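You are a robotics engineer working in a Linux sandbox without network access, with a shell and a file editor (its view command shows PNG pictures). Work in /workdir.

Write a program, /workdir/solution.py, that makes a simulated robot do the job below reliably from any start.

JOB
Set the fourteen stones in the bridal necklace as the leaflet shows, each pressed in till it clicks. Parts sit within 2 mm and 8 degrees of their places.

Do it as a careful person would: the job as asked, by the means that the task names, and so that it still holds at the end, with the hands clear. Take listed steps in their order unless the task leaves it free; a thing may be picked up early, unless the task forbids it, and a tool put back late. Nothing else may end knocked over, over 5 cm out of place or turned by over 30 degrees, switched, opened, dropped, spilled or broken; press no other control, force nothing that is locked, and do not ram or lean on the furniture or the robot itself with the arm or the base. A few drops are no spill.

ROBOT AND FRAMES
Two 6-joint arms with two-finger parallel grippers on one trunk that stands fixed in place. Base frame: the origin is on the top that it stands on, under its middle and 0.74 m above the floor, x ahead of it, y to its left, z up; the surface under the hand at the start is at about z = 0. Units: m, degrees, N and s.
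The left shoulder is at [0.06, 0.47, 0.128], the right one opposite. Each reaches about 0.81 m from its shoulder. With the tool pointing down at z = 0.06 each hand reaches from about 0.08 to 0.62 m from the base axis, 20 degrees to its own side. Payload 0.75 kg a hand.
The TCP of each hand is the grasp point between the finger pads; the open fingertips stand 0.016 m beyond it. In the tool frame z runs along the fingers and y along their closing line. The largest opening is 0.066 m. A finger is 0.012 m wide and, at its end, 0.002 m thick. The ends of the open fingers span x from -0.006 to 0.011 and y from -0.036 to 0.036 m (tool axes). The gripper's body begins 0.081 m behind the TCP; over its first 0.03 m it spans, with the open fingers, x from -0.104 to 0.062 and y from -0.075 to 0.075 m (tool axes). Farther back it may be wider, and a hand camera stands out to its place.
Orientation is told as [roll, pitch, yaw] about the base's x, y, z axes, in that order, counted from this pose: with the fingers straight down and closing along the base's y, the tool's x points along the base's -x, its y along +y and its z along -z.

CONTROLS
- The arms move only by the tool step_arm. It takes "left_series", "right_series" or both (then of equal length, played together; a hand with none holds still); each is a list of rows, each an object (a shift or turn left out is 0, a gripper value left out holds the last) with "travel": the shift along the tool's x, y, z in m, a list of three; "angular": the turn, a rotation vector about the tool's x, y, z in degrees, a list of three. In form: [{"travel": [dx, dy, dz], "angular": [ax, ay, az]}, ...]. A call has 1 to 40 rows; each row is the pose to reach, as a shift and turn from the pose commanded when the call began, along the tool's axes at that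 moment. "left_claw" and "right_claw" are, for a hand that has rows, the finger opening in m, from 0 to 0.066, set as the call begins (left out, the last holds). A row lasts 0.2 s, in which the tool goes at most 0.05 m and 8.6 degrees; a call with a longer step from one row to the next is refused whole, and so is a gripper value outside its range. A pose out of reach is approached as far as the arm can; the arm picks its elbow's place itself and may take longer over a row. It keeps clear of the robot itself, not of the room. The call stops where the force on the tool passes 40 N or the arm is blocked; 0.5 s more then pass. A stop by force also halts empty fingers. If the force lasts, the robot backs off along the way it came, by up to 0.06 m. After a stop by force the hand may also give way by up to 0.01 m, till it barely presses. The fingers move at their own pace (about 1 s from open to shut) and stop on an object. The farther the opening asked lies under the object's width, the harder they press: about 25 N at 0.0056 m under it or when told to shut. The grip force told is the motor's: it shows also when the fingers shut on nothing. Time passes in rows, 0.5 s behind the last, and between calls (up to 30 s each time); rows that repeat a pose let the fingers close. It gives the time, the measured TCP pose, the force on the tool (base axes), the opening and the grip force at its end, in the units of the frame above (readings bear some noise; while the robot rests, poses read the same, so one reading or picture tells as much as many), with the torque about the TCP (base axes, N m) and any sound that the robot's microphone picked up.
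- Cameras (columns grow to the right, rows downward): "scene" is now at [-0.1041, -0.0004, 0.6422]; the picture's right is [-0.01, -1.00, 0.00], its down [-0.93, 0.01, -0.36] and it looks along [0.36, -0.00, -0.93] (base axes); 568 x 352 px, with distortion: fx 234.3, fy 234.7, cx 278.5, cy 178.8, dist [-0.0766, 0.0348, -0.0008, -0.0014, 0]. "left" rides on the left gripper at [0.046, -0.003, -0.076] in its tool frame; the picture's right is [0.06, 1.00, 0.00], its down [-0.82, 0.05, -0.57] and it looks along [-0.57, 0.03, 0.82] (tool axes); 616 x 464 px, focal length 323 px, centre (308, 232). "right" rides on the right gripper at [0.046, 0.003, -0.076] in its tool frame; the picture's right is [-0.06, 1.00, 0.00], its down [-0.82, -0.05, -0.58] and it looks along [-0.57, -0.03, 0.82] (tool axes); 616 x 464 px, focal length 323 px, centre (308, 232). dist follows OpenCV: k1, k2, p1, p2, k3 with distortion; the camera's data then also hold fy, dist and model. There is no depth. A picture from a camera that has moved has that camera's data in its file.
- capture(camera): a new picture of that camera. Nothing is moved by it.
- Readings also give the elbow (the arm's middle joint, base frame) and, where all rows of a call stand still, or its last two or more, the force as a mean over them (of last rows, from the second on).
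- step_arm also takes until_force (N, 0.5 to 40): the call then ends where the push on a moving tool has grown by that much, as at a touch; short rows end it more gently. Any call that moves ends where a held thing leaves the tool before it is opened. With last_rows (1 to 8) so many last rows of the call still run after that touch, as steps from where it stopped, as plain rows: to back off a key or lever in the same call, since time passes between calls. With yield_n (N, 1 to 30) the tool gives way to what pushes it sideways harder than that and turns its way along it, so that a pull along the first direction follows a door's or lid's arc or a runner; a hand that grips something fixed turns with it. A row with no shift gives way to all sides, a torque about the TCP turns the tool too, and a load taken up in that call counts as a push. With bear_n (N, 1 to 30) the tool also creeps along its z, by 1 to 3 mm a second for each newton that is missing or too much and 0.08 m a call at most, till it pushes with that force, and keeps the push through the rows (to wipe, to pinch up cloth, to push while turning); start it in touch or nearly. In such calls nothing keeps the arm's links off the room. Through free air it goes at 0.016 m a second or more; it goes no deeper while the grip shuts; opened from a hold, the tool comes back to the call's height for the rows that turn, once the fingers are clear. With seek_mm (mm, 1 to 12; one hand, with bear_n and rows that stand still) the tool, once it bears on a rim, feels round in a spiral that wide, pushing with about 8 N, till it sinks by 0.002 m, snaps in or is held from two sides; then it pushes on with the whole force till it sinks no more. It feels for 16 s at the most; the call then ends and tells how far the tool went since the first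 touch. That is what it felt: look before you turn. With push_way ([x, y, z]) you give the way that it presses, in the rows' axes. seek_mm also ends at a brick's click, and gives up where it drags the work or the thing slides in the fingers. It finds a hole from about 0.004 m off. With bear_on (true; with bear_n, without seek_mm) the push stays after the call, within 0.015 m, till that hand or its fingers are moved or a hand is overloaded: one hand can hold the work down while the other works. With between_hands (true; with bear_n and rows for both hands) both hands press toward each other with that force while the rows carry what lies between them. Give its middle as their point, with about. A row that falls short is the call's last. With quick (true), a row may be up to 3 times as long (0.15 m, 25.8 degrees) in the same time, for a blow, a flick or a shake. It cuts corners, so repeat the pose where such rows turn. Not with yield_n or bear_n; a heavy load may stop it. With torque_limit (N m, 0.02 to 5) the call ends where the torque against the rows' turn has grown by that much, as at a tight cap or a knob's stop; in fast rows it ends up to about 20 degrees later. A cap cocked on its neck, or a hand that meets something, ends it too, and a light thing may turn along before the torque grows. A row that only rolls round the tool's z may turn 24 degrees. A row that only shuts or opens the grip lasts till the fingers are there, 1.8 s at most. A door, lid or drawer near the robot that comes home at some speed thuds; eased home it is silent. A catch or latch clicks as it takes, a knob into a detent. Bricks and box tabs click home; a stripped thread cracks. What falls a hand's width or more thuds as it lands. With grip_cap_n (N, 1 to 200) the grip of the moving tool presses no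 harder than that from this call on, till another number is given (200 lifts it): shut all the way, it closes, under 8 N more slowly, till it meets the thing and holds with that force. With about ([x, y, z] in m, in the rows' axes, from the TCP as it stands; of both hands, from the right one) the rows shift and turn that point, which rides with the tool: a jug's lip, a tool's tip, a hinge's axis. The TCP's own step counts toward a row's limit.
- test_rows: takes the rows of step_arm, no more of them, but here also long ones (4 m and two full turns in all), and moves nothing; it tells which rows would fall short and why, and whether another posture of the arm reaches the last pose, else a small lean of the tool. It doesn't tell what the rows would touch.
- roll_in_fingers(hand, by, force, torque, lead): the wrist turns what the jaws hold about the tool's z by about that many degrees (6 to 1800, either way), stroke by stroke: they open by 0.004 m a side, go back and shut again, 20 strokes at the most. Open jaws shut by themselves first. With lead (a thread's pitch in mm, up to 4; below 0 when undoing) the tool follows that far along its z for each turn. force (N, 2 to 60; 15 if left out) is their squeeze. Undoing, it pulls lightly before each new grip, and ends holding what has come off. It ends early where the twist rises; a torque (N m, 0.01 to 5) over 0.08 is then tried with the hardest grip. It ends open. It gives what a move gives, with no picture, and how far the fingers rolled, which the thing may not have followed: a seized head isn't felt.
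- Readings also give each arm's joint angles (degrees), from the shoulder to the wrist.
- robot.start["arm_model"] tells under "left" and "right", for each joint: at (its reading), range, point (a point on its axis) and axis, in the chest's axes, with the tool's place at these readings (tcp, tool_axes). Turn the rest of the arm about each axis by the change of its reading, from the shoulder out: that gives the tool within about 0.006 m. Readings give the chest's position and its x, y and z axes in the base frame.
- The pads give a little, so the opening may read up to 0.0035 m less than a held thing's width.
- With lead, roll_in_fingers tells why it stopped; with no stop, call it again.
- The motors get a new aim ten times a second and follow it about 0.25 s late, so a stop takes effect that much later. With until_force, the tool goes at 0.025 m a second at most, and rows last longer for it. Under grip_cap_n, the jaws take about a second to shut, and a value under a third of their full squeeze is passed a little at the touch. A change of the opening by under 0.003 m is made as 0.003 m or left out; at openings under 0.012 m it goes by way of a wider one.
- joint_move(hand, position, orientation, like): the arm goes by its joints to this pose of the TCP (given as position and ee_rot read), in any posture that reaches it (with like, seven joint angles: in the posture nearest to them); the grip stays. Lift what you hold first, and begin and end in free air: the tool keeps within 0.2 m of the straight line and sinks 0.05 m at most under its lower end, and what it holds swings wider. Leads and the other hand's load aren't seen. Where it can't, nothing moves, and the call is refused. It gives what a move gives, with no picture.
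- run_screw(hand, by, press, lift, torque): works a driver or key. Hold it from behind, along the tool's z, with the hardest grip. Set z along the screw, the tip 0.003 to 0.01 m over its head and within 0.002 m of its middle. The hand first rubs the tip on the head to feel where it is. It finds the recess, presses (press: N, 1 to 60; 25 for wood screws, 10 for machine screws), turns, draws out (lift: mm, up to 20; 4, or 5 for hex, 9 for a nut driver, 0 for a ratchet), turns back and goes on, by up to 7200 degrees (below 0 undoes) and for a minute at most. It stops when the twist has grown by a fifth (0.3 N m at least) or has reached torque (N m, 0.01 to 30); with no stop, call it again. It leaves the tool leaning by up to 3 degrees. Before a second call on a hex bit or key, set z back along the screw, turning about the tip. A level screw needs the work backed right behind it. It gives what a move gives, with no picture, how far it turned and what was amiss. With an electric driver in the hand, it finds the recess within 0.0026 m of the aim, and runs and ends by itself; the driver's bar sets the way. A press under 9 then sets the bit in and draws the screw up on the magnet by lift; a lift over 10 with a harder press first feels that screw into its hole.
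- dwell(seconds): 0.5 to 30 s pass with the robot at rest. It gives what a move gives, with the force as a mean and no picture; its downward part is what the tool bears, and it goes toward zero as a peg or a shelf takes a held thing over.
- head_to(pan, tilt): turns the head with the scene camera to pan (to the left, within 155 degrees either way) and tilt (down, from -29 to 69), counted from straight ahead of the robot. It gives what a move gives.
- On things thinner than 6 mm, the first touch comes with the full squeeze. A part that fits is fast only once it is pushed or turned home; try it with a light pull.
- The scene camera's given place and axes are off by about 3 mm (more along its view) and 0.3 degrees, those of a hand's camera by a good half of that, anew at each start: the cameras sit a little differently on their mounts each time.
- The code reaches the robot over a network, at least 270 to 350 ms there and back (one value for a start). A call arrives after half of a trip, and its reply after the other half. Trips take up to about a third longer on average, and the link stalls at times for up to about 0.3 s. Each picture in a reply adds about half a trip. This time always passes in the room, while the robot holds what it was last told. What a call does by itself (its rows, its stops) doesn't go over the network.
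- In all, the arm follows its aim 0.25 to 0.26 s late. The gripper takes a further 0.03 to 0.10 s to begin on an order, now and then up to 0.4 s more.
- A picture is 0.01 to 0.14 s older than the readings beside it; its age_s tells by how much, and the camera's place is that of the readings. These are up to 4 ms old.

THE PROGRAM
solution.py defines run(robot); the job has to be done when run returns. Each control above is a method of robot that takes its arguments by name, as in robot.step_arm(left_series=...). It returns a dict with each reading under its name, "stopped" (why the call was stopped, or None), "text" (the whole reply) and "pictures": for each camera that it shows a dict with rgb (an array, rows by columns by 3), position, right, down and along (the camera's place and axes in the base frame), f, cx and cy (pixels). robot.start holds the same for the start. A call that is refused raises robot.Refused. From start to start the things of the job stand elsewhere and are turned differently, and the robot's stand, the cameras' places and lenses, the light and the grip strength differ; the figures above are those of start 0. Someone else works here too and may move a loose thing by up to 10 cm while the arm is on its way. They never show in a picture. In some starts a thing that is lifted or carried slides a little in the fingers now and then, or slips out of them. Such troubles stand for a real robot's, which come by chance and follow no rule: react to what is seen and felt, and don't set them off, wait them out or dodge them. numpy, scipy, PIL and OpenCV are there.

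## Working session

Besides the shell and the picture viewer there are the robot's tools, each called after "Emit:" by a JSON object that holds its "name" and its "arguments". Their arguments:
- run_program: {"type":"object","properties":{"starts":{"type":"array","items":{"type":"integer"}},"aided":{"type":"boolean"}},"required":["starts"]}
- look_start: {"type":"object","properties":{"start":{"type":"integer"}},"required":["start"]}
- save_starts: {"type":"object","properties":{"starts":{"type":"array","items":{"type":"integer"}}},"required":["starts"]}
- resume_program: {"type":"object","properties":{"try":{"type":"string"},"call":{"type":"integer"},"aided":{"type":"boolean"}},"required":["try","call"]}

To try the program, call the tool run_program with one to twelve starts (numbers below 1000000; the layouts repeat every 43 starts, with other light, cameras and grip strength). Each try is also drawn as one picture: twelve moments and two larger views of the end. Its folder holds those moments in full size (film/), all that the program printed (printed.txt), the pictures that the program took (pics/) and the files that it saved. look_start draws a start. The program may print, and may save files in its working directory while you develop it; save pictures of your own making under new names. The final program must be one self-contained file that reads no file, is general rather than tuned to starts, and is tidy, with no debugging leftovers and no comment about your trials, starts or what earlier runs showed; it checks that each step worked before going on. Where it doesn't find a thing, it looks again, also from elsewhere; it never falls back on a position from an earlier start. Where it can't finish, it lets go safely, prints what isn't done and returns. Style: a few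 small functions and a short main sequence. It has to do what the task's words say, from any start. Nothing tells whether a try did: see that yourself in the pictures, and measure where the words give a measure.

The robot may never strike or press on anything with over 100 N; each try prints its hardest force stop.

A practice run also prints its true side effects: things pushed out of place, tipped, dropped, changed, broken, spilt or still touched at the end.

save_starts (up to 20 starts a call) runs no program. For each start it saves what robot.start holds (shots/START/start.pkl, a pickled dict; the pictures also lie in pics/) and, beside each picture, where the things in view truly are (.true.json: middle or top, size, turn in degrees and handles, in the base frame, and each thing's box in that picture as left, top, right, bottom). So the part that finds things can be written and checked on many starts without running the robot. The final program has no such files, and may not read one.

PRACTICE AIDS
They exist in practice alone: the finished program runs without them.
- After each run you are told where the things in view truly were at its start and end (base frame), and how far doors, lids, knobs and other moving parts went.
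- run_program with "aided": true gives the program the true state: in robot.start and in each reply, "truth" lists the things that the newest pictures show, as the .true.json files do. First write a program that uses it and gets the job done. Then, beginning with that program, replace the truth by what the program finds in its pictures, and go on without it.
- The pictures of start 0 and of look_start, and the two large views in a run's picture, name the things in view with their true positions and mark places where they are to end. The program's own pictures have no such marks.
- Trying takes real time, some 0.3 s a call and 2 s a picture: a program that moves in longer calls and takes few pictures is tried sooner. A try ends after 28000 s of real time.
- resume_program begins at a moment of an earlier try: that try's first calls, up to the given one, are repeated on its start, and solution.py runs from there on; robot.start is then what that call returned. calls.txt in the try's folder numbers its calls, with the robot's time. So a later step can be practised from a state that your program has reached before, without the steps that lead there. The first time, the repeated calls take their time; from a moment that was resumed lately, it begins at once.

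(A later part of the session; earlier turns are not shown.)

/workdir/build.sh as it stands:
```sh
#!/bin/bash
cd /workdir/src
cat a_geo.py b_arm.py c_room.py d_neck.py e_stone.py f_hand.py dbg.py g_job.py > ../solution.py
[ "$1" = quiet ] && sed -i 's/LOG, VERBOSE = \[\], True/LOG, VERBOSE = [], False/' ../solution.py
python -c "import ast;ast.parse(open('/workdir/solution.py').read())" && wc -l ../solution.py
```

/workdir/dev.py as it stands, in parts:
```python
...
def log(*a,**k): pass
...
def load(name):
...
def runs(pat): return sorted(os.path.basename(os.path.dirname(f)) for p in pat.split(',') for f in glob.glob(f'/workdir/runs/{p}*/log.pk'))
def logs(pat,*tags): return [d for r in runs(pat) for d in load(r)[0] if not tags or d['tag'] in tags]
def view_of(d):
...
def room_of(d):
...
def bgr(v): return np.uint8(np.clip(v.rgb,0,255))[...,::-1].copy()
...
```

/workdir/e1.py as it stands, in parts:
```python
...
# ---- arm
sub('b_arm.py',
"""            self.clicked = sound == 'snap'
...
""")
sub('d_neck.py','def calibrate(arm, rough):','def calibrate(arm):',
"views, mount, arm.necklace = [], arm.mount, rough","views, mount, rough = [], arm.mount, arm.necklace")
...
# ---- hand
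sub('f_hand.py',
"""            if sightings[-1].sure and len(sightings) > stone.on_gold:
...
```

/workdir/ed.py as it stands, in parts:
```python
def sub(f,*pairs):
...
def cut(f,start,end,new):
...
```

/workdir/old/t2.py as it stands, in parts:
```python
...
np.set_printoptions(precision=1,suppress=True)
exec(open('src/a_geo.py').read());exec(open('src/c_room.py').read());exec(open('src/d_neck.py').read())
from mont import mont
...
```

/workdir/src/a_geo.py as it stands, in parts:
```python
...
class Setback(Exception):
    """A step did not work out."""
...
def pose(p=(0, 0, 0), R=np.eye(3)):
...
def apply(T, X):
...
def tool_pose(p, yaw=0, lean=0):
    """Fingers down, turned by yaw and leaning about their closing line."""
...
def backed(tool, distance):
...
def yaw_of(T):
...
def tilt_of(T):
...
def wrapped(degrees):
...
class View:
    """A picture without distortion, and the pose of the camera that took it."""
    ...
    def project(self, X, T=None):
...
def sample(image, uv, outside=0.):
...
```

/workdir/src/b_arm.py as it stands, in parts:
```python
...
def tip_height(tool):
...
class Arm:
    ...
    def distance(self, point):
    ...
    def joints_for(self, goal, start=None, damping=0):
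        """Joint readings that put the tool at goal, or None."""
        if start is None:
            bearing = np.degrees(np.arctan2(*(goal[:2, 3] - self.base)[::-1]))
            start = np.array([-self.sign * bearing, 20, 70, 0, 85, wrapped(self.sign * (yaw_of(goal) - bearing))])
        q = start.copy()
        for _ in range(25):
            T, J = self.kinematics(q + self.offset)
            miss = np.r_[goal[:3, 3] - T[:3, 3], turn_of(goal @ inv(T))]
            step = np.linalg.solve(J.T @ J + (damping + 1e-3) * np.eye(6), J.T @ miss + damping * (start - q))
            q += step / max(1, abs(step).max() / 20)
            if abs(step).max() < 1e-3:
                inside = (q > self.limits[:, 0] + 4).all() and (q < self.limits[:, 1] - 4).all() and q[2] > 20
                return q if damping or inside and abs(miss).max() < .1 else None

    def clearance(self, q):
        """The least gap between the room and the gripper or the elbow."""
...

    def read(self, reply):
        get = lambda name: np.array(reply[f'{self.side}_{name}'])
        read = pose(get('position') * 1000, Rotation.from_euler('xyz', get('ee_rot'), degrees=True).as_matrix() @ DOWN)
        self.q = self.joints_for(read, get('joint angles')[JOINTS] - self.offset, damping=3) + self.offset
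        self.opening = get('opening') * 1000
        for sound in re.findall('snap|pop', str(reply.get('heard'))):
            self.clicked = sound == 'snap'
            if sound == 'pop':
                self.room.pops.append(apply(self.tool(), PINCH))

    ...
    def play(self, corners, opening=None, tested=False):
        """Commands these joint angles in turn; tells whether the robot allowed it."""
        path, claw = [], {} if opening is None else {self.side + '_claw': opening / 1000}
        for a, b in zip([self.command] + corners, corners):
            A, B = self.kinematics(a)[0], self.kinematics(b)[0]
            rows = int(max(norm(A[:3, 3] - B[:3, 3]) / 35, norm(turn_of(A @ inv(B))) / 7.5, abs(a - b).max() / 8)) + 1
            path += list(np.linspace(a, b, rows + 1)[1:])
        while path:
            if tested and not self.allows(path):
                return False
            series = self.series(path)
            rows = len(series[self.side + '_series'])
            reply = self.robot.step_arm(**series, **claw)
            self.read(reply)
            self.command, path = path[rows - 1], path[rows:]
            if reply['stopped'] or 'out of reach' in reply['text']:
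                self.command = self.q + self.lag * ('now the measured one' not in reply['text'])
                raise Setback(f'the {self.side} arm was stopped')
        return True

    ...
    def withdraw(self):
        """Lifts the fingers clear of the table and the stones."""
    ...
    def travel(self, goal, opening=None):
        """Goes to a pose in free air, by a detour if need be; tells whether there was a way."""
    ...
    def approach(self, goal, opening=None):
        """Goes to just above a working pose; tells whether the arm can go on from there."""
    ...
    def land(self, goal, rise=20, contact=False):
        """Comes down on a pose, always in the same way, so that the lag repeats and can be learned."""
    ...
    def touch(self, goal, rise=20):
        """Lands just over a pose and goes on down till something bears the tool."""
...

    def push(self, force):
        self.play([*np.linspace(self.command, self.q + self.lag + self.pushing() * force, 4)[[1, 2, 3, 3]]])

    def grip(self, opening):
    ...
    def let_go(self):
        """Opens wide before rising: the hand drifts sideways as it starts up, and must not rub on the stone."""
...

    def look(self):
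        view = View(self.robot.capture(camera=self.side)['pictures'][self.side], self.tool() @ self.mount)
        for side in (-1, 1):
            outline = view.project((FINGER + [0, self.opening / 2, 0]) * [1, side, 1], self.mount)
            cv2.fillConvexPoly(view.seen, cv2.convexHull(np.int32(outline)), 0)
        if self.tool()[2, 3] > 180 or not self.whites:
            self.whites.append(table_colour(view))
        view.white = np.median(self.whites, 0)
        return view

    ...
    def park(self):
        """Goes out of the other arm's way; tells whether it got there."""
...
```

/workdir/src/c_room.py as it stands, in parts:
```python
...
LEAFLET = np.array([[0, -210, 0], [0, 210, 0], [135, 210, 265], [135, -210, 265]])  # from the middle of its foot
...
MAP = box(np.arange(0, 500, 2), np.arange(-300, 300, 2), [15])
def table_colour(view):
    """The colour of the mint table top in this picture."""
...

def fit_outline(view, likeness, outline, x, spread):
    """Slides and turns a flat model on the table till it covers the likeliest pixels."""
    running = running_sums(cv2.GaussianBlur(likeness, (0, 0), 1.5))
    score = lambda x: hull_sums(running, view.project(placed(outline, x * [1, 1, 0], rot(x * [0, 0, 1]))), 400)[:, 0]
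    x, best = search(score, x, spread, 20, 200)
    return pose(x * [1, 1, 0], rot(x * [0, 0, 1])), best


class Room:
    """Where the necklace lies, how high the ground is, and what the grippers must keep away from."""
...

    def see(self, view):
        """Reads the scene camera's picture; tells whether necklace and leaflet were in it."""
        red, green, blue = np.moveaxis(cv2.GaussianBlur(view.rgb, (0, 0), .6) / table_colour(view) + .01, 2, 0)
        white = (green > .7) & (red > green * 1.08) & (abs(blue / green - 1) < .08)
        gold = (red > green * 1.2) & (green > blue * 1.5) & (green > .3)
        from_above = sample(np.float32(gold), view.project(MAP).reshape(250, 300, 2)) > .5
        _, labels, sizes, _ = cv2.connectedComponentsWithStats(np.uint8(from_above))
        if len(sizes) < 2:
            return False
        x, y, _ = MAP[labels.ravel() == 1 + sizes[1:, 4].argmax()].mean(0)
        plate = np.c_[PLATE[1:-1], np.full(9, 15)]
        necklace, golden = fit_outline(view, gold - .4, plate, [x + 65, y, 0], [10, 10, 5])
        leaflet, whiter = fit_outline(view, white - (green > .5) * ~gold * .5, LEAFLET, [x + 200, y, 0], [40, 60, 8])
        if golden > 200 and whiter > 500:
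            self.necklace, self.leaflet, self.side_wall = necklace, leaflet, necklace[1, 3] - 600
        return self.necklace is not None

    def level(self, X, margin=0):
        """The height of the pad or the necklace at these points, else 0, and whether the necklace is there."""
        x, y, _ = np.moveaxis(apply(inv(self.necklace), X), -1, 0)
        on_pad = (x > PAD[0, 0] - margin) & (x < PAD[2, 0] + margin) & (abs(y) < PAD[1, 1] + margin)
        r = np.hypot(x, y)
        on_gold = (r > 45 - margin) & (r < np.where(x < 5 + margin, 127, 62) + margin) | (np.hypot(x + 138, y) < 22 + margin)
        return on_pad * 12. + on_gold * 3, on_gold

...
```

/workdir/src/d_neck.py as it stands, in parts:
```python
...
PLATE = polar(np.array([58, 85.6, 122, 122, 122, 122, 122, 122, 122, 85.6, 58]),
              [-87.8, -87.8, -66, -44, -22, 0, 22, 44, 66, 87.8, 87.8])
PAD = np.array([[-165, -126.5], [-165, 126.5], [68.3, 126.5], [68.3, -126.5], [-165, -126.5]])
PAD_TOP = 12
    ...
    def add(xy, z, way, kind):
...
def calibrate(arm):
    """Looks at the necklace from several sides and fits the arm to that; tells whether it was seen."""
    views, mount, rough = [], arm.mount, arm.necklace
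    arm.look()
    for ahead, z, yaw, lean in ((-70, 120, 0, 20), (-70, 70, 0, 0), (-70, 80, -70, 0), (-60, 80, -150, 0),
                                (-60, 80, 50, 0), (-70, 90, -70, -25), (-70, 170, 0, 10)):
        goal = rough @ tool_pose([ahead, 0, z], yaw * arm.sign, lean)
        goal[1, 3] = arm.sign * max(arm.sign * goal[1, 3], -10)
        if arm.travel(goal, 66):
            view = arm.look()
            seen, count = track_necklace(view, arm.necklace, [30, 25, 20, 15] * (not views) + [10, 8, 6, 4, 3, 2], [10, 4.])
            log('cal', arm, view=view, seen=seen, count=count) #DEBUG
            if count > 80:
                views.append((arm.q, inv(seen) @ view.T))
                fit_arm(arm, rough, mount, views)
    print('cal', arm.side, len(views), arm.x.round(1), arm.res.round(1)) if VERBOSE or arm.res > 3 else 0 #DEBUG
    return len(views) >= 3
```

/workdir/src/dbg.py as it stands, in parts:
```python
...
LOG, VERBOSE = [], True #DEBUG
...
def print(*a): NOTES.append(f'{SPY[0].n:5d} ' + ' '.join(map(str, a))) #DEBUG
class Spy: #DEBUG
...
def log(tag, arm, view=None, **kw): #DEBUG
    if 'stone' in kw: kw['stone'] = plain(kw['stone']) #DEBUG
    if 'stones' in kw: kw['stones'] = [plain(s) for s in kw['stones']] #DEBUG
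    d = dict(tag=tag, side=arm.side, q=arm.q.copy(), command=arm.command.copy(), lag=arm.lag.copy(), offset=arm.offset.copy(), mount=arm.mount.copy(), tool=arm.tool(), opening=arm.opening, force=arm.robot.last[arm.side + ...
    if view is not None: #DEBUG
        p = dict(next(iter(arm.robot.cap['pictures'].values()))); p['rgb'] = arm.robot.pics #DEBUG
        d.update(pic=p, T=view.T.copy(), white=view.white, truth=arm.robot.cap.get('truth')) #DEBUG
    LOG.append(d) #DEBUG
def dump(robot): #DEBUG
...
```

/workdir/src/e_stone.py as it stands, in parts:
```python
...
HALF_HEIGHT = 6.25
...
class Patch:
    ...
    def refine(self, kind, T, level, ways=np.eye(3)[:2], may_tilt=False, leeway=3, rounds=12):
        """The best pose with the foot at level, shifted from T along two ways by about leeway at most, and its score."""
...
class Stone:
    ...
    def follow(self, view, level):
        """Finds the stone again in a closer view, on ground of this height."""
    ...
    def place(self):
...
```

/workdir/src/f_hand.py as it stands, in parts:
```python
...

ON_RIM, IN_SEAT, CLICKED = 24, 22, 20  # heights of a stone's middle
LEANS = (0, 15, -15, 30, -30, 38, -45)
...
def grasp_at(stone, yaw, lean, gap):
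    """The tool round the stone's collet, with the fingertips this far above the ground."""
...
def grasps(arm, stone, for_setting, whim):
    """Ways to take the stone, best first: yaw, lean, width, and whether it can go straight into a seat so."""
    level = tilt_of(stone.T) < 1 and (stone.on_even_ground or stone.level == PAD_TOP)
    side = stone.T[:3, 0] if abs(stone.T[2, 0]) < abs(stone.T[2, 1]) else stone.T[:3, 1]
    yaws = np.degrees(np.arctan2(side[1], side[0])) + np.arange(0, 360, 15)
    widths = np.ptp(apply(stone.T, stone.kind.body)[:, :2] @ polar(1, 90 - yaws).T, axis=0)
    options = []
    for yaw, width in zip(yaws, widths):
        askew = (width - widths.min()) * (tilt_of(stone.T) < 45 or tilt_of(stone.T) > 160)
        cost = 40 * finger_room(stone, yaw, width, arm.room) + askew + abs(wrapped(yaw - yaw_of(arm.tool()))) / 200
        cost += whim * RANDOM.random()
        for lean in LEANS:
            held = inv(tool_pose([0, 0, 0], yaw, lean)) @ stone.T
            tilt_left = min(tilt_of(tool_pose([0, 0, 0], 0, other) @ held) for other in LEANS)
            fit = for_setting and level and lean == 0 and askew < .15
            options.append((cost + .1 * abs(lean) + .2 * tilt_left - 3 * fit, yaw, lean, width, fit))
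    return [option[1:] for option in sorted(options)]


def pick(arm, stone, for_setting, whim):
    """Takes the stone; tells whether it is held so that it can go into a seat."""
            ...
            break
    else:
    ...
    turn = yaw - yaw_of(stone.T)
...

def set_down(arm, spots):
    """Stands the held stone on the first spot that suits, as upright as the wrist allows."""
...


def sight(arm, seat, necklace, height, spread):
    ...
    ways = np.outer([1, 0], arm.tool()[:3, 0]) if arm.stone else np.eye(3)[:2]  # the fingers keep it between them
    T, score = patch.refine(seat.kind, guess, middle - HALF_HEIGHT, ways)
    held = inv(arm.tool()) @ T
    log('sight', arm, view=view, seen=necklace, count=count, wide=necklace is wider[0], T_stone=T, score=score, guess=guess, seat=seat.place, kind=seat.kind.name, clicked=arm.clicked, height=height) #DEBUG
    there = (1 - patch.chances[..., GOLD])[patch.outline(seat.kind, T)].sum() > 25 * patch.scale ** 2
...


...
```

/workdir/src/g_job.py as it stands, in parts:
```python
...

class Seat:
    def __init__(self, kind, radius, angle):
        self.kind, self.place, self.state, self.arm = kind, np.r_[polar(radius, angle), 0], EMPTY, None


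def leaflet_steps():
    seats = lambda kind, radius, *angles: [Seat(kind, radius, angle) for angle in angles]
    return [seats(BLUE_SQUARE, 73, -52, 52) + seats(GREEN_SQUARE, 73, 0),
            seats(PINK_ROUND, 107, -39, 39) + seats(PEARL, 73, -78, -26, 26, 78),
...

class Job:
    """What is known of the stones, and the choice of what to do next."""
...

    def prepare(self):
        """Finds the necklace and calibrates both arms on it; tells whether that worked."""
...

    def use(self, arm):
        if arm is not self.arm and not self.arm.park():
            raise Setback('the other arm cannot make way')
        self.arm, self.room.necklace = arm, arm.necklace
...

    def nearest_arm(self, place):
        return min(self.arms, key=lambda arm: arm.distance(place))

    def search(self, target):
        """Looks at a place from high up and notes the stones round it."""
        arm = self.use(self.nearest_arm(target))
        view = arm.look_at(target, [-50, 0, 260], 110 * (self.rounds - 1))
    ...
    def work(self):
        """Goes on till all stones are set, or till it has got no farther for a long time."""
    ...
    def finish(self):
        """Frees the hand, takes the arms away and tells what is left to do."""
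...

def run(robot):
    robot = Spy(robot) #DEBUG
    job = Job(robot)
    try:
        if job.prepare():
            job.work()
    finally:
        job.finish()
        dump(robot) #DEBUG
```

```bash
cd /workdir && cp -r src old/src_024 && cat ed.py && python - <<'E'
from ed import *
s=open('src/c_room.py').read()
a=s.index('    def see(self, view):');b=s.index('    def level(self, X')
s=s[:a]+'''    def find_necklace(self, view):
        """Tells whether the necklace is in this view. Till the leaflet is found, it is taken to be right behind the pad."""
        gold = gold_and_paper(view)[0]
        from_above = sample(np.float32(gold), view.project(MAP).reshape(250, 300, 2)) > .5
        _, labels, sizes, _ = cv2.connectedComponentsWithStats(np.uint8(from_above))
        if len(sizes) < 2:
            return False
        x, y, _ = MAP[labels.ravel() == 1 + sizes[1:, 4].argmax()].mean(0)
        necklace, score = fit_outline(view, gold - .4, np.c_[PLATE[1:-1], np.full(9, 15)], [x + 65, y, 0], [10, 10, 5])
        if score > 200:
            self.necklace, self.leaflet = necklace, necklace @ pose([*PAD[2] * [1, 0], 0])
            self.side_wall = necklace[1, 3] - 600
        return score > 200

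    def find_leaflet(self, view):
        """Tells whether the leaflet stands out in this view."""
        paper = gold_and_paper(view)[1]
        leaflet, score = fit_outline(view, paper, LEAFLET, self.necklace[:3, 3] + [135, 0, 0], [40, 60, 8])
        found = score > 500 and (view.rgb.min(2) > 250).mean() < .4
        if found:
            self.leaflet = leaflet
        return found

'''+s[b:]
s=s.replace('''def fit_outline(''','''def gold_and_paper(view):
    """Which pixels are gold, and how much each speaks for or against white paper."""
    red, green, blue = np.moveaxis(cv2.GaussianBlur(view.rgb, (0, 0), .6) / table_colour(view) + .01, 2, 0)
    gold = (red > green * 1.1) & (green > blue * 1.5) & (green > .3)
    white = (green > .7) & (red > green * 1.08) & (abs(blue / green - 1) < .08)
    return gold, white - (green > .5) * ~gold * .5


def fit_outline(''')
open('src/c_room.py','w').write(s)
s=open('src/g_job.py').read()
a=s.index('    def prepare(self):');b=s.index('    def use(self, arm)')
s=s[:a]+'''    def overviews(self):
        """Views of the whole work: from the head, and then from the hands."""
        for arm in self.arms:
            arm.park()
        for pan, tilt in ((0, 58), (0, 66), (15, 52), (-15, 52)):
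            self.robot.head_to(pan=pan, tilt=tilt)
            yield View(self.robot.capture(camera='scene')['pictures']['scene'])
        for lean, arm in itertools.product((-25, 0), self.arms):
            if self.use(arm).travel(tool_pose([200, 20 * arm.sign, 320], 0, lean), 66):
                view = arm.look(); log('over', arm, view=view) #DEBUG
                yield view #DEBUG

    def prepare(self):
        """Finds the necklace, calibrates both arms on it, and finds the leaflet."""
        if not any(map(self.room.find_necklace, self.overviews())):
            raise Setback('the necklace is not to be seen')
        for arm in self.arms:
            arm.necklace = self.room.necklace
        for arm in self.arms:
            calibrate(self.use(arm))
        list(self.overviews()) #DEBUG
        if not any(map(self.room.find_leaflet, self.overviews())):
            raise Setback('the leaflet is not to be seen')

'''+s[b:]
s=s.replace('''        if job.prepare():
            job.work()
''','''        job.prepare()
''')
open('src/g_job.py','w').write(s)
E
cat > s3.py <<'E'
import json,glob,numpy as np,re
from dev import *
from multiprocessing import Pool
def f(d):
    th=json.load(open(f'{d}/pics/000_scene.true.json'))
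    th=th if isinstance(th,list) else th.get('things',th)
    S=pickle.load(open(f'{d}/start.pkl','rb'));v=View(S['pictures']['scene'])
    R=Room([]);ok=R.find_necklace(v);ok2=ok and R.find_leaflet(v)
    N=[t for t in th if 'neckl' in t['name']];L=[t for t in th if 'leaf' in t['name']]
    if not(ok2 and N and L): return [int(d[6:]),ok,ok2,len(N),len(L),0,0]
    return [int(d[6:]),*(R.necklace[:2,3]-np.array(N[0]['centre'][:2])*1000),yaw_of(R.necklace),*(apply(R.leaflet,[90,0,0])[:2]-np.array(L[0]['centre'][:2])*1000),wrapped(yaw_of(R.leaflet)-90-L[0]['yaw'])]
A=np.array(Pool(4).map(f,sorted(glob.glob('shots/*'))))
m=np.median(A[:,1:],0);print(m,A[:,1:].std(0))
print(A[(abs(A[:,1:]-m)>[12,12,5,15,15,4]).any(1)].round())
E
python s3.py; ./build.sh
```

```text
def sub(f,*pairs):
    s=open('/workdir/src/'+f).read()
    for a,b in zip(pairs[::2],pairs[1::2]):
        assert a in s,(f,a[:60])
        s=s.replace(a,b)
    open('/workdir/src/'+f,'w').write(s)
def cut(f,start,end,new):
    s=open('/workdir/src/'+f).read();i=s.index(start);j=s.index(end,i) if end else len(s)
    open('/workdir/src/'+f,'w').write(s[:i]+new+s[j:])
[1. 1. 1. 0. 0. 0.] [23.09  1.55  0.61  5.24  2.22  1.76]
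[[   0.   52.    3.   -1.    6.    1.   -0.]
 [  10.   46.    4.    0.    1.    4.   -0.]
 [1000.   52.   -1.   -1.   12.   -2.   -1.]
 [1002.   51.    3.   -1.    9.    1.    0.]
 [1004.   55.   -1.    0.    5.   -4.    1.]
 [1005.   46.    2.    0.    1.    0.    2.]
 [1010.   47.   -1.    0.   -1.   -0.    1.]
 [1012.   49.    4.   -1.    8.    1.   -4.]
 [1014.   54.   -1.   -0.    5.   -6.   -1.]
 [1015.   44.    4.   -0.   -1.    5.    3.]
 [1016.   50.    1.    0.   38.  -15.  -18.]
 [1018.   52.    2.    0.    7.    0.    1.]
 [1021.   49.    7.   -1.    3.    5.    0.]
 [1024.   49.    2.   -0.    8.    0.   -0.]
 [1026.   48.    3.    0.    4.    1.    0.]
 [1027.   49.    5.   -1.   -2.    4.   -1.]
 [1029.   50.    3.    0.   -2.    3.    0.]
 [1032.   49.    0.   -1.   -4.   -2.    0.]
 [1034.   48.   -1.    0.   -7.   -3.   -1.]
 [1036.   55.    3.    0.    4.    1.    1.]
 [1038.   47.    3.   -0.    1.    2.   -1.]
 [1039.   48.   -0.   -1.    7.    4.   -3.]
 [1046.   46.    2.    1.    2.    0.    2.]
 [1051.   56.    3.    0.    8.    2.   -1.]
 [1052.   50.    1.   -0.   -5.    0.   -1.]
 [1053.   50.    2.    0.    2.    0.   -1.]
 [1058.   51.    0.    0.    7.   -1.    2.]
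 [1065.   57.   -1.   -0.   10.   -1.   -1.]
 [1072.   48.    4.   -0.    1.    1.    0.]
 [1079.   55.   -1.    0.   14.   -3.    2.]
 [1082.   55.   -1.   -0.   14.   -1.   -1.]
 [1087.   50.    5.   -0.   11.    5.   -0.]
 [1091.   48.   -7.   -0.    7.   -9.    2.]
 [1094.   48.    3.    0.    6.    0.    1.]
 [1096.   47.   -2.   -0.    2.   -1.    0.]
 [1100.   47.    6.   -0.   -4.    5.    0.]
 [1101.   52.   -2.    0.    4.   -2.    1.]
 [1104.   52.    2.   -0.    5.    1.    1.]
 [1109.   51.    4.    0.   14.    2.    1.]
 [1111.   48.    1.    0.    5.   -1.   -1.]
 [1112.   51.    2.   -0.    7.    0.    0.]
 [1115.   49.    5.   -0.    0.    4.    1.]
 [1122.   40.    2.    0.  -11.    2.    1.]
 [1125.   52.    1.    0.   13.   -3.    1.]
 [1130.   52.    2.    0.   40.  -12.  -15.]
 [1133.   54.    4.   -0.    5.    1.   -1.]
 [1134.   53.    4.   -0.   13.    2.    3.]
 [1139.   51.    3.    0.    3.    4.   -0.]
 [1142.   48.   -1.   -1.    3.   -4.   -1.]
 [1143.   47.    5.    0.   -3.    4.    1.]
 [1144.   52.    2.   -0.    9.    1.    2.]
 [1147.   51.    4.    0.    7.    1.    2.]
 [1150.   50.   -2.    0.   -1.   -2.    0.]
 [1153.   55.   -2.    0.   11.   -3.    0.]
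 [  14.   47.   -0.    1.    1.   -2.    2.]
 [  17.   53.    6.    0.   12.    3.   -3.]
 [  19.   53.   -2.   -0.    5.   -1.    0.]
 [  21.   48.   -3.    0.   -3.   -3.    0.]
 [  24.   46.    4.   -1.   -6.    6.   -1.]
 [  25.   50.   -0.   -1.    9.   -4.    1.]
 [  26.   51.   -4.   -1.    6.   -5.    2.]
 [  30.   52.   -1.   -1.    7.   -5.   -1.]
 [  35.   45.    6.   -1.   -2.    6.    0.]
 [   4.   52.    5.   -1.   11.    4.    3.]
 [  40.   51.    2.   -1.    4.   -1.    0.]
 [   7.   46.   -0.   -0.   -5.   -1.    1.]
 [   8.   55.    2.    0.    7.    1.   -0.]]
1215 ../solution.py
```

Emit:
{"name": "run_program", "arguments": {"starts": [168,1016,1130,1076]}}

```text
start 168: the program ran to its end; ended at 137 s after 94 calls; force stops 0; side effects: none; picture: runs/033_start168/film.png
truly, at the start (base frame, m): green square stone middle [0.279, -0.462, 0.006], turned -120.0 degrees; blue square stone middle [0.194, 0.325, 0.006], turned -22.0 degrees; blue square stone middle [0.408, 0.231, 0.006], turned -128.0 degrees; white pearl stone middle [0.225, -0.326, 0.012], turned -137.0 degrees; white pearl stone middle [0.396, -0.313, 0.006], turned -50.0 degrees; pink round stone middle [0.451, -0.202, 0.006], turned 172.0 degrees; pink round stone middle [0.258, -0.333, 0.012], turned -158.0 degrees; red oval stone middle [0.275, -0.258, 0.012], turned 86.0 degrees; red oval stone middle [0.191, -0.02, 0.006], turned -157.0 degrees; red oval stone middle [0.205, -0.176, 0.006], turned 64.0 degrees; green pear stone middle [0.422, -0.258, 0.006], turned -156.0 degrees; gold attar cap middle [0.36, 0.58, 0.017], turned 0.0 degrees; gold attar cap middle [0.305, 0.58, 0.017], turned 0.0 degrees; gold attar cap middle [0.36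, 0.635, 0.017], turned 0.0 degrees; roller rack middle [0.24, 0.555, 0.008], turned -90.0 degrees; gold attar cap middle [0.305, 0.635, 0.017], turned 0.0 degrees
truly, at the end (base frame, m): green square stone middle [0.279, -0.462, 0.006], turned -120.0 degrees; blue square stone middle [0.194, 0.325, 0.006], turned -22.0 degrees; blue square stone middle [0.408, 0.231, 0.006], turned -128.0 degrees; white pearl stone middle [0.396, -0.313, 0.006], turned -50.0 degrees; white pearl stone middle [0.324, 0.177, 0.012], turned -85.0 degrees; white pearl stone middle [0.105, 0.006, 0.006], turned 18.0 degrees; pink round stone middle [0.451, -0.202, 0.006], turned 172.0 degrees; red oval stone middle [0.275, -0.258, 0.012], turned 86.0 degrees; red oval stone middle [0.191, -0.02, 0.006], turned -157.0 degrees; red oval stone middle [0.205, -0.176, 0.006], turned 64.0 degrees; red oval stone middle [0.331, 0.127, 0.006], turned -96.0 degrees; green pear stone middle [0.422, -0.258, 0.006], turned -156.0 degrees; roller ball middle [0.24, 0.495, 0.018], turned 0.0 degrees; bead mat middle [0.257, -0.318, 0.003], turned -92.0 degrees; roller ball middle [0.24, 0.535, 0.018], turned 0.0 degrees; gold attar cap middle [0.305, 0.58, 0.017], turned 0.0 degrees
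   94 Not set: blue square, blue square, green square, pink round, pink round, pearl, pearl, pearl, pearl, green pear, red oval, red oval, red oval, red oval | 0 setbacks 0 slips 0 presses 0 pops

start 1016: the program ran to its end; ended at 120 s after 78 calls; force stops 0; side effects: none; picture: runs/033_start1016/film.png
truly, at the start (base frame, m): green square stone middle [0.051, -0.248, 0.006], turned -90.0 degrees; blue square stone middle [0.243, 0.176, 0.012], turned 19.0 degrees; blue square stone middle [0.245, 0.274, 0.012], turned -147.0 degrees; white pearl stone middle [0.222, -0.321, 0.012], turned -91.0 degrees; white pearl stone middle [0.302, -0.172, 0.008], turned 98.0 degrees; white pearl stone middle [0.482, 0.171, 0.006], turned 75.0 degrees; white pearl stone middle [0.191, 0.162, 0.012], turned 17.0 degrees; pink round stone middle [0.111, -0.205, 0.006], turned -36.0 degrees; pink round stone middle [0.039, -0.293, 0.006], turned -126.0 degrees; red oval stone middle [0.342, -0.289, 0.012], turned 140.0 degrees; red oval stone middle [0.265, 0.108, 0.008], turned 161.0 degrees; red oval stone middle [0.118, -0.043, 0.006], turned 98.0 degrees; red oval stone middle [0.301, 0.381, 0.006], turned 59.0 degrees; green pear stone middle [0.339, -0.338, 0.012], turned -85.0 degrees; bridal necklace middle [0.273, -0.03, 0.015], turned -90.0 degrees; leaflet middle [0.538, -0.094, 0.133], turned -90.0 degrees
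truly, at the end (base frame, m): green square stone middle [0.051, -0.248, 0.006], turned -90.0 degrees; blue square stone middle [0.243, 0.176, 0.012], turned 19.0 degrees; blue square stone middle [0.245, 0.274, 0.012], turned -147.0 degrees; white pearl stone middle [0.222, -0.321, 0.012], turned -91.0 degrees; white pearl stone middle [0.482, 0.171, 0.006], turned 75.0 degrees; white pearl stone middle [0.191, 0.162, 0.012], turned 17.0 degrees; pink round stone middle [0.111, -0.205, 0.006], turned -36.0 degrees; pink round stone middle [0.039, -0.293, 0.006], turned -126.0 degrees; red oval stone middle [0.342, -0.289, 0.012], turned 140.0 degrees; red oval stone middle [0.265, 0.108, 0.008], turned 161.0 degrees; red oval stone middle [0.118, -0.043, 0.006], turned 98.0 degrees; red oval stone middle [0.301, 0.381, 0.006], turned 59.0 degrees; green pear stone middle [0.339, -0.338, 0.012], turned -85.0 degrees; bead mat middle [0.268, -0.315, 0.003], turned -64.0 degrees; roller ball middle [0.19, 0.495, 0.018], turned 0.0 degrees; gold attar cap middle [0.31, 0.58, 0.017], turned 0.0 degrees
   78 Not set: blue square, blue square, green square, pink round, pink round, pearl, pearl, pearl, pearl, green pear, red oval, red oval, red oval, red oval | 0 setbacks 0 slips 0 presses 0 pops

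start 1130: the program ran to its end; ended at 124 s after 78 calls; force stops 0; side effects: none; picture: runs/033_start1130/film.png
truly, at the start (base frame, m): green square stone middle [0.161, -0.22, 0.012], turned 80.0 degrees; blue square stone middle [0.284, 0.159, 0.012], turned 48.0 degrees; blue square stone middle [0.24, 0.186, 0.006], turned -158.0 degrees; white pearl stone middle [0.251, -0.297, 0.012], turned 139.0 degrees; white pearl stone middle [0.088, -0.188, 0.006], turned 162.0 degrees; white pearl stone middle [0.37, 0.263, 0.006], turned 31.0 degrees; white pearl stone middle [0.255, 0.383, 0.012], turned 110.0 degrees; pink round stone middle [0.266, -0.261, 0.012], turned -164.0 degrees; pink round stone middle [0.47, -0.221, 0.006], turned 18.0 degrees; red oval stone middle [0.105, -0.003, 0.006], turned 29.0 degrees; red oval stone middle [0.083, 0.086, 0.006], turned -149.0 degrees; red oval stone middle [0.291, -0.235, 0.012], turned -174.0 degrees; red oval stone middle [0.142, 0.207, 0.006], turned -143.0 degrees; green pear stone middle [0.433, -0.262, 0.006], turned -66.0 degrees; leaflet middle [0.5, 0.039, 0.133], turned -89.0 degrees; bridal necklace middle [0.273, 0.02, 0.015], turned -90.0 degrees
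truly, at the end (base frame, m): green square stone middle [0.161, -0.22, 0.012], turned 80.0 degrees; blue square stone middle [0.284, 0.159, 0.012], turned 48.0 degrees; blue square stone middle [0.24, 0.186, 0.006], turned -158.0 degrees; white pearl stone middle [0.251, -0.297, 0.012], turned 139.0 degrees; white pearl stone middle [0.088, -0.188, 0.006], turned 162.0 degrees; white pearl stone middle [0.37, 0.263, 0.006], turned 31.0 degrees; white pearl stone middle [0.255, 0.383, 0.012], turned 110.0 degrees; pink round stone middle [0.266, -0.261, 0.012], turned -164.0 degrees; pink round stone middle [0.47, -0.221, 0.006], turned 18.0 degrees; red oval stone middle [0.105, -0.003, 0.006], turned 29.0 degrees; red oval stone middle [0.083, 0.086, 0.006], turned -149.0 degrees; red oval stone middle [0.291, -0.235, 0.012], turned -174.0 degrees; red oval stone middle [0.142, 0.207, 0.006], turned -143.0 degrees; green pear stone middle [0.433, -0.262, 0.006], turned -66.0 degrees; bead mat middle [0.233, 0.312, 0.003], turned -92.0 degrees; roller ball middle [0.19, 0.545, 0.018], turned 0.0 degrees
   78 Not set: blue square, blue square, green square, pink round, pink round, pearl, pearl, pearl, pearl, green pear, red oval, red oval, red oval, red oval | 0 setbacks 0 slips 0 presses 0 pops

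start 1076: the program ran to its end; ended at 121 s after 78 calls; force stops 0; side effects: none; picture: runs/033_start1076/film.png
truly, at the start (base frame, m): green square stone middle [0.433, -0.185, 0.006], turned -35.0 degrees; blue square stone middle [0.046, 0.121, 0.006], turned -126.0 degrees; blue square stone middle [0.4, 0.128, 0.006], turned 25.0 degrees; white pearl stone middle [0.428, -0.249, 0.006], turned 109.0 degrees; white pearl stone middle [0.113, -0.036, 0.006], turned 68.0 degrees; white pearl stone middle [0.47, 0.114, 0.006], turned 21.0 degrees; white pearl stone middle [0.246, 0.192, 0.012], turned 59.0 degrees; pink round stone middle [0.147, -0.139, 0.006], turned -24.0 degrees; pink round stone middle [0.346, -0.396, 0.006], turned 96.0 degrees; red oval stone middle [0.109, -0.117, 0.006], turned -128.0 degrees; red oval stone middle [0.24, 0.228, 0.012], turned 3.0 degrees; red oval stone middle [0.304, -0.393, 0.006], turned -36.0 degrees; red oval stone middle [0.36, 0.339, 0.006], turned -45.0 degrees; green pear stone middle [0.094, -0.204, 0.006], turned -179.0 degrees; bridal necklace middle [0.323, -0.03, 0.015], turned -90.0 degrees; bead mat middle [0.293, -0.285, 0.003], turned -90.0 degrees
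truly, at the end (base frame, m): green square stone middle [0.433, -0.185, 0.006], turned -35.0 degrees; blue square stone middle [0.046, 0.121, 0.006], turned -126.0 degrees; blue square stone middle [0.4, 0.128, 0.006], turned 25.0 degrees; white pearl stone middle [0.428, -0.249, 0.006], turned 109.0 degrees; white pearl stone middle [0.113, -0.036, 0.006], turned 68.0 degrees; white pearl stone middle [0.47, 0.114, 0.006], turned 21.0 degrees; white pearl stone middle [0.246, 0.192, 0.012], turned 59.0 degrees; pink round stone middle [0.147, -0.139, 0.006], turned -24.0 degrees; pink round stone middle [0.346, -0.396, 0.006], turned 96.0 degrees; red oval stone middle [0.109, -0.117, 0.006], turned -128.0 degrees; red oval stone middle [0.24, 0.228, 0.012], turned 3.0 degrees; red oval stone middle [0.304, -0.393, 0.006], turned -36.0 degrees; red oval stone middle [0.36, 0.339, 0.006], turned -45.0 degrees; green pear stone middle [0.094, -0.204, 0.006], turned -179.0 degrees; roller ball middle [0.24, 0.495, 0.018], turned 0.0 degrees; bead mat middle [0.293, -0.285, 0.003], turned -90.0 degrees
   78 Not set: blue square, blue square, green square, pink round, pink round, pearl, pearl, pearl, pearl, green pear, red oval, red oval, red oval, red oval | 0 setbacks 0 slips 0 presses 0 pops
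```

```bash
cd /workdir && cat > s4.py <<'E'
from dev import *
import json
ims=[]
for r in runs('033'):
    n=int(r.split('start')[1])%43
    th=json.load(open(f'shots/{n}/pics/000_scene.true.json'));th=th if isinstance(th,list) else th.get('things',th)
    L=[t for t in th if 'leaf' in t['name']][0]
    for d in logs(r,'over')[:4]:
        v=view_of(d);R=room_of(d);N=R.necklace.copy();ok=R.find_leaflet(v);Lf=R.leaflet.copy();ok2=R.find_necklace(v)
        print(r,d['side'],ok,(apply(Lf,[90,0,0])[:2]-np.array(L['centre'][:2])*1000).round(),wrapped(yaw_of(Lf)-90-L['yaw']).round(),ok2,(R.necklace-N)[:2,3].round(),yaw_of(R.necklace).round())
        im=bgr(v);cv2.polylines(im,[np.int32(v.project(apply(Lf,LEAFLET)))],True,(0,0,255),2);ims.append(cv2.resize(im,None,fx=.45,fy=.45))
cv2.imwrite('pics/m.png',np.vstack([np.hstack(ims[i:i+4]) for i in range(0,16,4)]))
E
python s4.py
```

```text
Traceback (most recent call last):
  File "/workdir/s4.py", line 7, in <module>
    L=[t for t in th if 'leaf' in t['name']][0]
      ~~~~~~~~~~~~~~~~~~~~~~~~~~~~~~~~~~~~~~^^^
IndexError: list index out of range
```

View /workdir/pics/m.png

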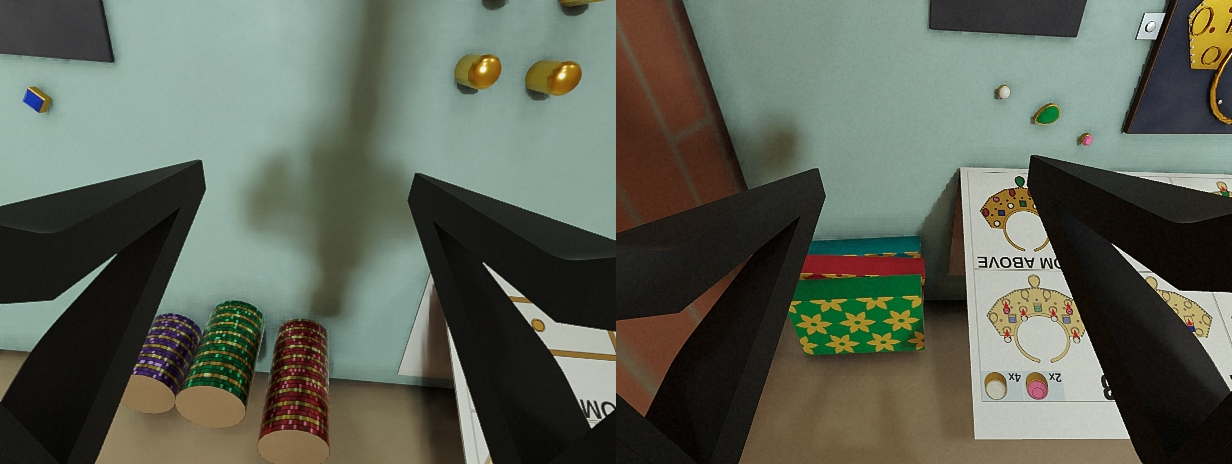

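```bash
cd /workdir && cat > lt.py <<'E'
import json,glob
def layout_truth(n,word):
    for d in glob.glob('/workdir/shots/*'):
        if int(d.split('/')[-1])%43==n%43:
            for f in glob.glob(d+'/pics/*.true.json'):
                th=json.load(open(f));th=th if isinstance(th,list) else th.get('things',th)
                for t in th:
                    if word in t['name']: return t
E
python - <<'E'
s=open('/workdir/s4.py').read().split('\n')
s[5]='';s[6]="    L=layout_truth(n,'leaf') or dict(centre=[0,0],yaw=0)"
open('/workdir/s4.py','w').write('from lt import *\n'+'\n'.join(s))
E
python s4.py
```

```text
033_start1016 left True [-6. -1.] -0.0 False [0. 0.] 0.0
033_start1016 right True [-8. -7.] -0.0 True [-47.   7.] 31.0
033_start1076 left True [593. -78.] -92.0 True [1. 0.] 0.0
033_start1076 right True [592. -87.] -92.0 True [ 0. -1.] 0.0
033_start1130 left True [0. 0.] -0.0 False [0. 0.] 0.0
033_start1130 right True [-7. -5.] -0.0 False [0. 0.] -1.0
033_start168 left True [ 581. -142.] -91.0 True [-8. -0.] 1.0
033_start168 right True [ 589. -143.] -91.0 True [-2.  0.] 1.0
033_start168 left True [ 583. -142.] -91.0 True [-7. -0.] 1.0Traceback (most recent call last):
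  File "/workdir/s4.py", line 13, in <module>
    cv2.imwrite('pics/m.png',np.vstack([np.hstack(ims[i:i+4]) for i in range(0,16,4)]))
                                        ~~~~~~~~~^^^^^^^^^^^^
    return _nx.concatenate(arrs, 1, dtype=dtype, casting=casting)
           ~~~~~~~~~~~~~~~^^^^^^^^^^^^^^^^^^^^^^^^^^^^^^^^^^^^^^^
ValueError: need at least one array to concatenate
```

View /workdir/pics/m.png

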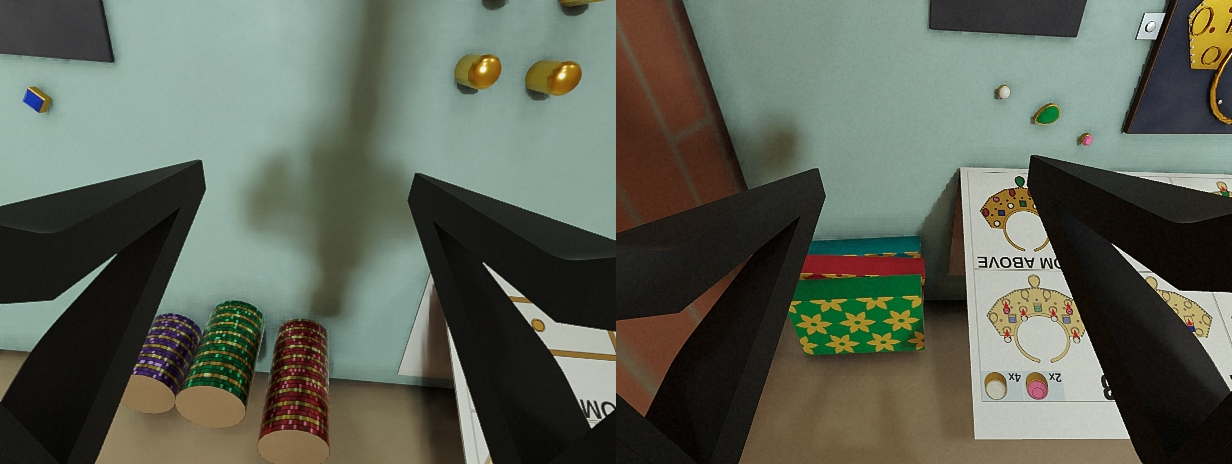

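```bash
cd /workdir && sed -i 's/^cv2.imwrite.*/ims+=[ims[0]*0]*(-len(ims)%4);cv2.imwrite("pics\/m.png",np.vstack([np.hstack(ims[i:i+4]) for i in range(0,len(ims),4)]))/; s/print(r,d\[.side.\],/print(r,desc(d["tool"]),/' s4.py && python s4.py; python -c "
from dev import *
for d in logs('033_start1016','refused'): print(d['n'],d['text'][:300])"
```

```text
033_start1016 [199.  23. 321.] yaw -0 lean -26 True [-6. -1.] -0.0 False [0. 0.] 0.0
033_start1016 [200. -21. 318.] yaw -0 lean -25 True [-8. -7.] -0.0 True [-47.   7.] 31.0
033_start1076 [200.  23. 320.] yaw -0 lean -25 True [593. -78.] -92.0 True [1. 0.] 0.0
033_start1076 [201. -22. 319.] yaw 0 lean -25 True [592. -87.] -92.0 True [ 0. -1.] 0.0
033_start1130 [197.  22. 320.] yaw -0 lean -25 True [0. 0.] -0.0 False [0. 0.] 0.0
033_start1130 [199. -21. 321.] yaw -0 lean -25 True [-7. -5.] -0.0 False [0. 0.] -1.0
033_start168 [200.  21. 313.] yaw -0 lean -26 True [ 581. -142.] -91.0 True [-8. -0.] 1.0
033_start168 [200. -21. 315.] yaw 0 lean -26 True [ 589. -143.] -91.0 True [-2.  0.] 1.0
033_start168 [200.  20. 314.] yaw 0 lean -26 True [ 583. -142.] -91.0 True [-7. -0.] 1.0
```

View /workdir/pics/m.png

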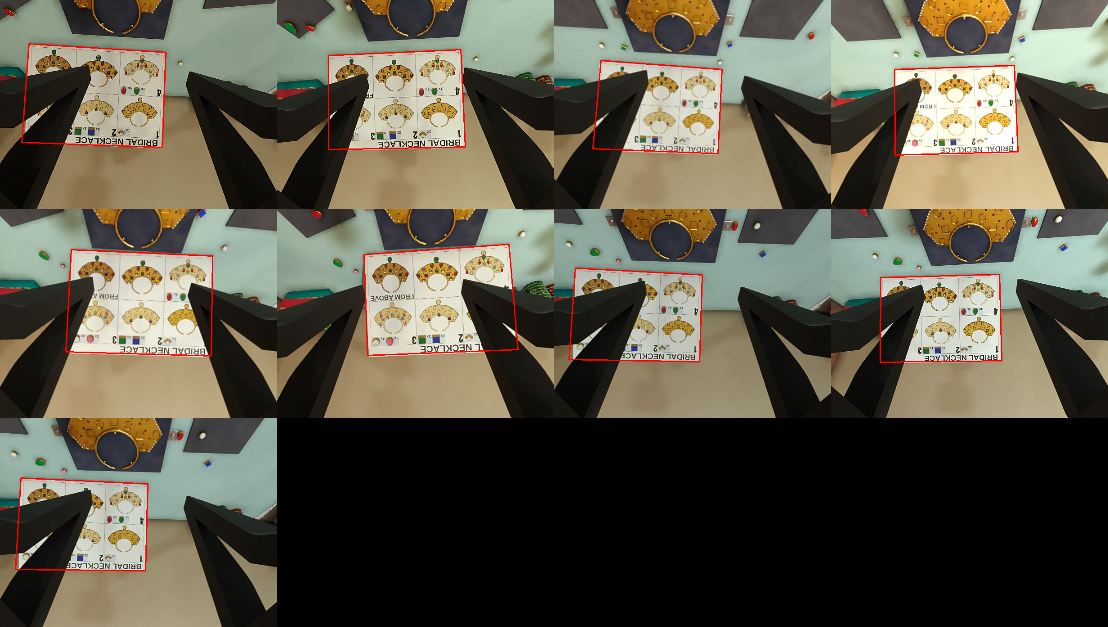

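```bash
cd /workdir && python - <<'E'
from ed import *
cut('g_job.py','        for lean, arm in itertools.product((-25, 0)','    def use(self, arm)','''        for arm in self.arms:
            if self.use(arm).travel(tool_pose([200, 20 * arm.sign, 320], 0, -25), 66):
                yield arm.look()

    def prepare(self):
        """Finds the necklace, calibrates both arms on it, and finds the leaflet."""
        if not any(map(self.room.find_necklace, self.overviews())):
            raise Setback('the necklace is not to be seen')
        for arm in self.arms:
            arm.necklace = self.room.necklace
        for arm in self.arms:
            calibrate(self.use(arm))
        if not any(map(self.room.find_leaflet, self.overviews())):
            raise Setback('the leaflet is not to be seen')

''')
cut('g_job.py','def run(robot):',None,'''def run(robot):
    robot = Spy(robot) #DEBUG
    job = Job(robot)
    try:
        job.prepare()
        job.work()
    except Setback as setback:
        print(f'Giving up: {setback}.')
    finally:
        job.finish()
        dump(robot) #DEBUG
''')
sub('g_job.py','''    def use(self, arm):
''','''    def use(self, arm):
        """Goes on with this arm, once the other is parked."""
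''','''    def nearest_arm(self, place):
        return min(self.arms, key=lambda arm: arm.distance(place))

''','','arm = self.use(self.nearest_arm(target))','arm = self.use(min(self.arms, key=lambda arm: arm.distance(target)))',
'''class Seat:
''','''class Seat:
    """The place for one stone, in the necklace's frame."""

''','''def leaflet_steps():
''','''def leaflet_steps():
    """The seats to fill, step by step."""
''')
sub('d_neck.py','''    """Looks at the necklace from several sides and fits the arm to that; tells whether it was seen."""
    views, mount, rough = [], arm.mount, arm.necklace
    arm.look()
''','''    """Looks at the necklace from several sides and fits the arm to that."""
    views, mount, rough = [], arm.mount, arm.necklace
    arm.look()  # takes the table's colour
''','''    return len(views) >= 3
''','''    if len(views) < 3:
        raise Setback(f'the {arm.side} hand does not see the necklace')
''')
sub('b_arm.py','''            if abs(step).max() < 1e-3:
                inside = (q > self.limits[:, 0] + 4).all() and (q < self.limits[:, 1] - 4).all() and q[2] > 20
                return q if damping or inside and abs(miss).max() < .1 else None
''','''            if abs(step).max() < 1e-3:
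                break
        inside = (q > self.limits[:, 0] + 4).all() and (q < self.limits[:, 1] - 4).all() and q[2] > 20
        return q if damping or inside and abs(miss).max() < .1 else None
''','''        """Joint readings that put the tool at goal, or None."""''','''        """Joint readings that put the tool at goal, or None; with damping, the nearest that stay close to start."""''',
"{self.side + '_claw': opening / 1000}","{self.side + '_claw': min(opening, 66) / 1000}",
'''            reply = self.robot.step_arm(**series, **claw)
''','''            try:
                reply = self.robot.step_arm(**series, **claw)
            except self.robot.Refused as refusal:
                raise Setback(f'a move of the {self.side} arm was refused') from refusal
''','''    def read(self, reply):
''','''    def read(self, reply):
        """Takes in the joint angles, refined by the pose read, the opening, and the sounds."""
''','''    def look(self):
''','''    def look(self):
        """The hand camera's view, without the fingers; the table's colour serves as its white."""
''','''    def push(self, force):
''','''    def push(self, force):
        """Bears down with this force from where the tool is."""
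''')
cut('f_hand.py','def pick(arm','def set_down(','''def take(arm, stone, grasp, rise):
    """Shuts the fingers on the stone at this pose, and lifts it."""
    for _ in range(3):
        arm.land(grasp, rise)
        tool = arm.tool()
        if norm(apply(inv(grasp), tool[:3, 3]) / [2.5, 4, 1]) < 1:
            break
    arm.grip(0)
    log('shut', arm, goal=grasp, before=tool) #DEBUG
    try:
        if arm.opening < 8:
            raise Setback(f'the fingers missed the {stone.kind.name}')
        arm.withdraw()
    except Setback:
        arm.let_go()
        raise
    arm.stone, arm.held = stone, pose(apply(inv(tool), stone.place) * [1, 0, 1], (inv(grasp) @ stone.T)[:3, :3])


def pick(arm, stone, for_setting, whim):
    """Feels for the ground round the stone and takes it; tells whether it is held so that it can go into a seat."""
    for yaw, lean, width, fit in grasps(arm, stone, for_setting, whim):
        if arm.approach(grasp_at(stone, yaw, lean, 0), width + 17):
            break
    else:
        raise Setback(f'the {stone.kind.name} is out of reach')
    rise = (np.ptp(apply(stone.T, stone.kind.body)[:, 2]) + 8) / np.cos(np.radians(lean))
    turn = yaw - yaw_of(stone.T)
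    aim = lambda gap: grasp_at(stone, yaw_of(stone.T) + turn if fit and len(stone.kind.turns) < 5 else yaw, lean, gap)
    arm.land(backed(aim(0), rise))
    stone.follow(arm.look(), stone.level)
    log('hover', arm, view=True, stone=stone, fit=fit, lean=lean) #DEBUG
    crown_seen, on_pad = stone.crown_seen > 35, stone.level == PAD_TOP
    arm.touch(aim(0), rise)
    step = tip_height(arm.tool()) - stone.level
    if step > 9:
        raise Setback('a finger came down on something')
    stone.follow(arm.look(), tip_height(arm.tool()))
    log('tap', arm, view=True, stone=stone, dz=step) #DEBUG
    fit = fit and crown_seen and (step < 3.5 or on_pad)
    take(arm, stone, aim(5.2 if fit or not (lean or whim or step > 3.5) else 2), rise)
    print(f'  pick {arm.side[0]} {stone.kind.name} at {stone.place.round()} tilt {tilt_of(stone.T):.0f} q {stone.quality:.2f} fit {int(fit)} lean {lean} dz {step:.1f} open {arm.opening - width:.1f} held {arm.held[:3, 3].round(1)}') if VERBOSE else 0 #DEBUG
    return fit and abs(arm.opening + 1.2 - width) < 1.8


''')
sub('f_hand.py','T, score = patch.refine(seat.kind, guess, middle - HALF_HEIGHT, ways)','T, _ = patch.refine(seat.kind, guess, middle - HALF_HEIGHT, ways)',' score=score,','',
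'''ON_RIM, IN_SEAT, CLICKED = 24, 22, 20  #''','''ON_RIM, IN_SEAT = 24, 22  #''',
'''    """Ways to take the stone, best first: yaw, lean, width, and whether it can go straight into a seat so."""''',
'''    """Ways to take the stone, best first (shuffled by whim): yaw, lean, width, and whether it can go into a seat so."""''')
sub('dbg.py','T=view.T.copy(), white=view.white','T=arm.tool() @ arm.mount, white=np.median(arm.whites, 0)')
E
cat > final.sh <<'E'
#!/bin/bash
cd /workdir/src
cat a_geo.py b_arm.py c_room.py d_neck.py e_stone.py f_hand.py g_job.py | grep -v '#DEBUG' > ../solution.py
python -c "import ast;ast.parse(open('/workdir/solution.py').read())" && wc -l ../solution.py
E
chmod +x final.sh; ./final.sh; grep -n CLICKED solution.py; python -m pyflakes solution.py 2>&1 | head; awk 'length>128' solution.py | wc -l; awk '{print length}' solution.py | sort -n | tail -1
python - <<'E'
import ast,re
s=open('/workdir/solution.py').read()
t=ast.parse(s)
names=set()
for n in ast.walk(t):
    if isinstance(n,(ast.FunctionDef,ast.ClassDef)): names.add(n.name)
    if isinstance(n,ast.Name) and isinstance(n.ctx,ast.Store): names.add(n.id)
    if isinstance(n,ast.Attribute) and isinstance(n.ctx,ast.Store): names.add(n.attr)
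print([n for n in names if len(re.findall(r'\b'+n+r'\b',s))<2])
print(sorted([(n.end_lineno-n.lineno+1,n.name) for n in ast.walk(t) if isinstance(n,ast.FunctionDef)])[-10:])
E
```

```text
1167 ../solution.py
python3.13: No module named pyflakes
2
130
['run', 'TABLE']
[(18, 'sight'), (19, '__init__'), (20, 'find_spots'), (21, 'advance'), (21, 'handle'), (21, 'pick'), (22, 'play'), (23, 'match_edges'), (27, 'necklace_edges'), (31, 'lower_into')]
```

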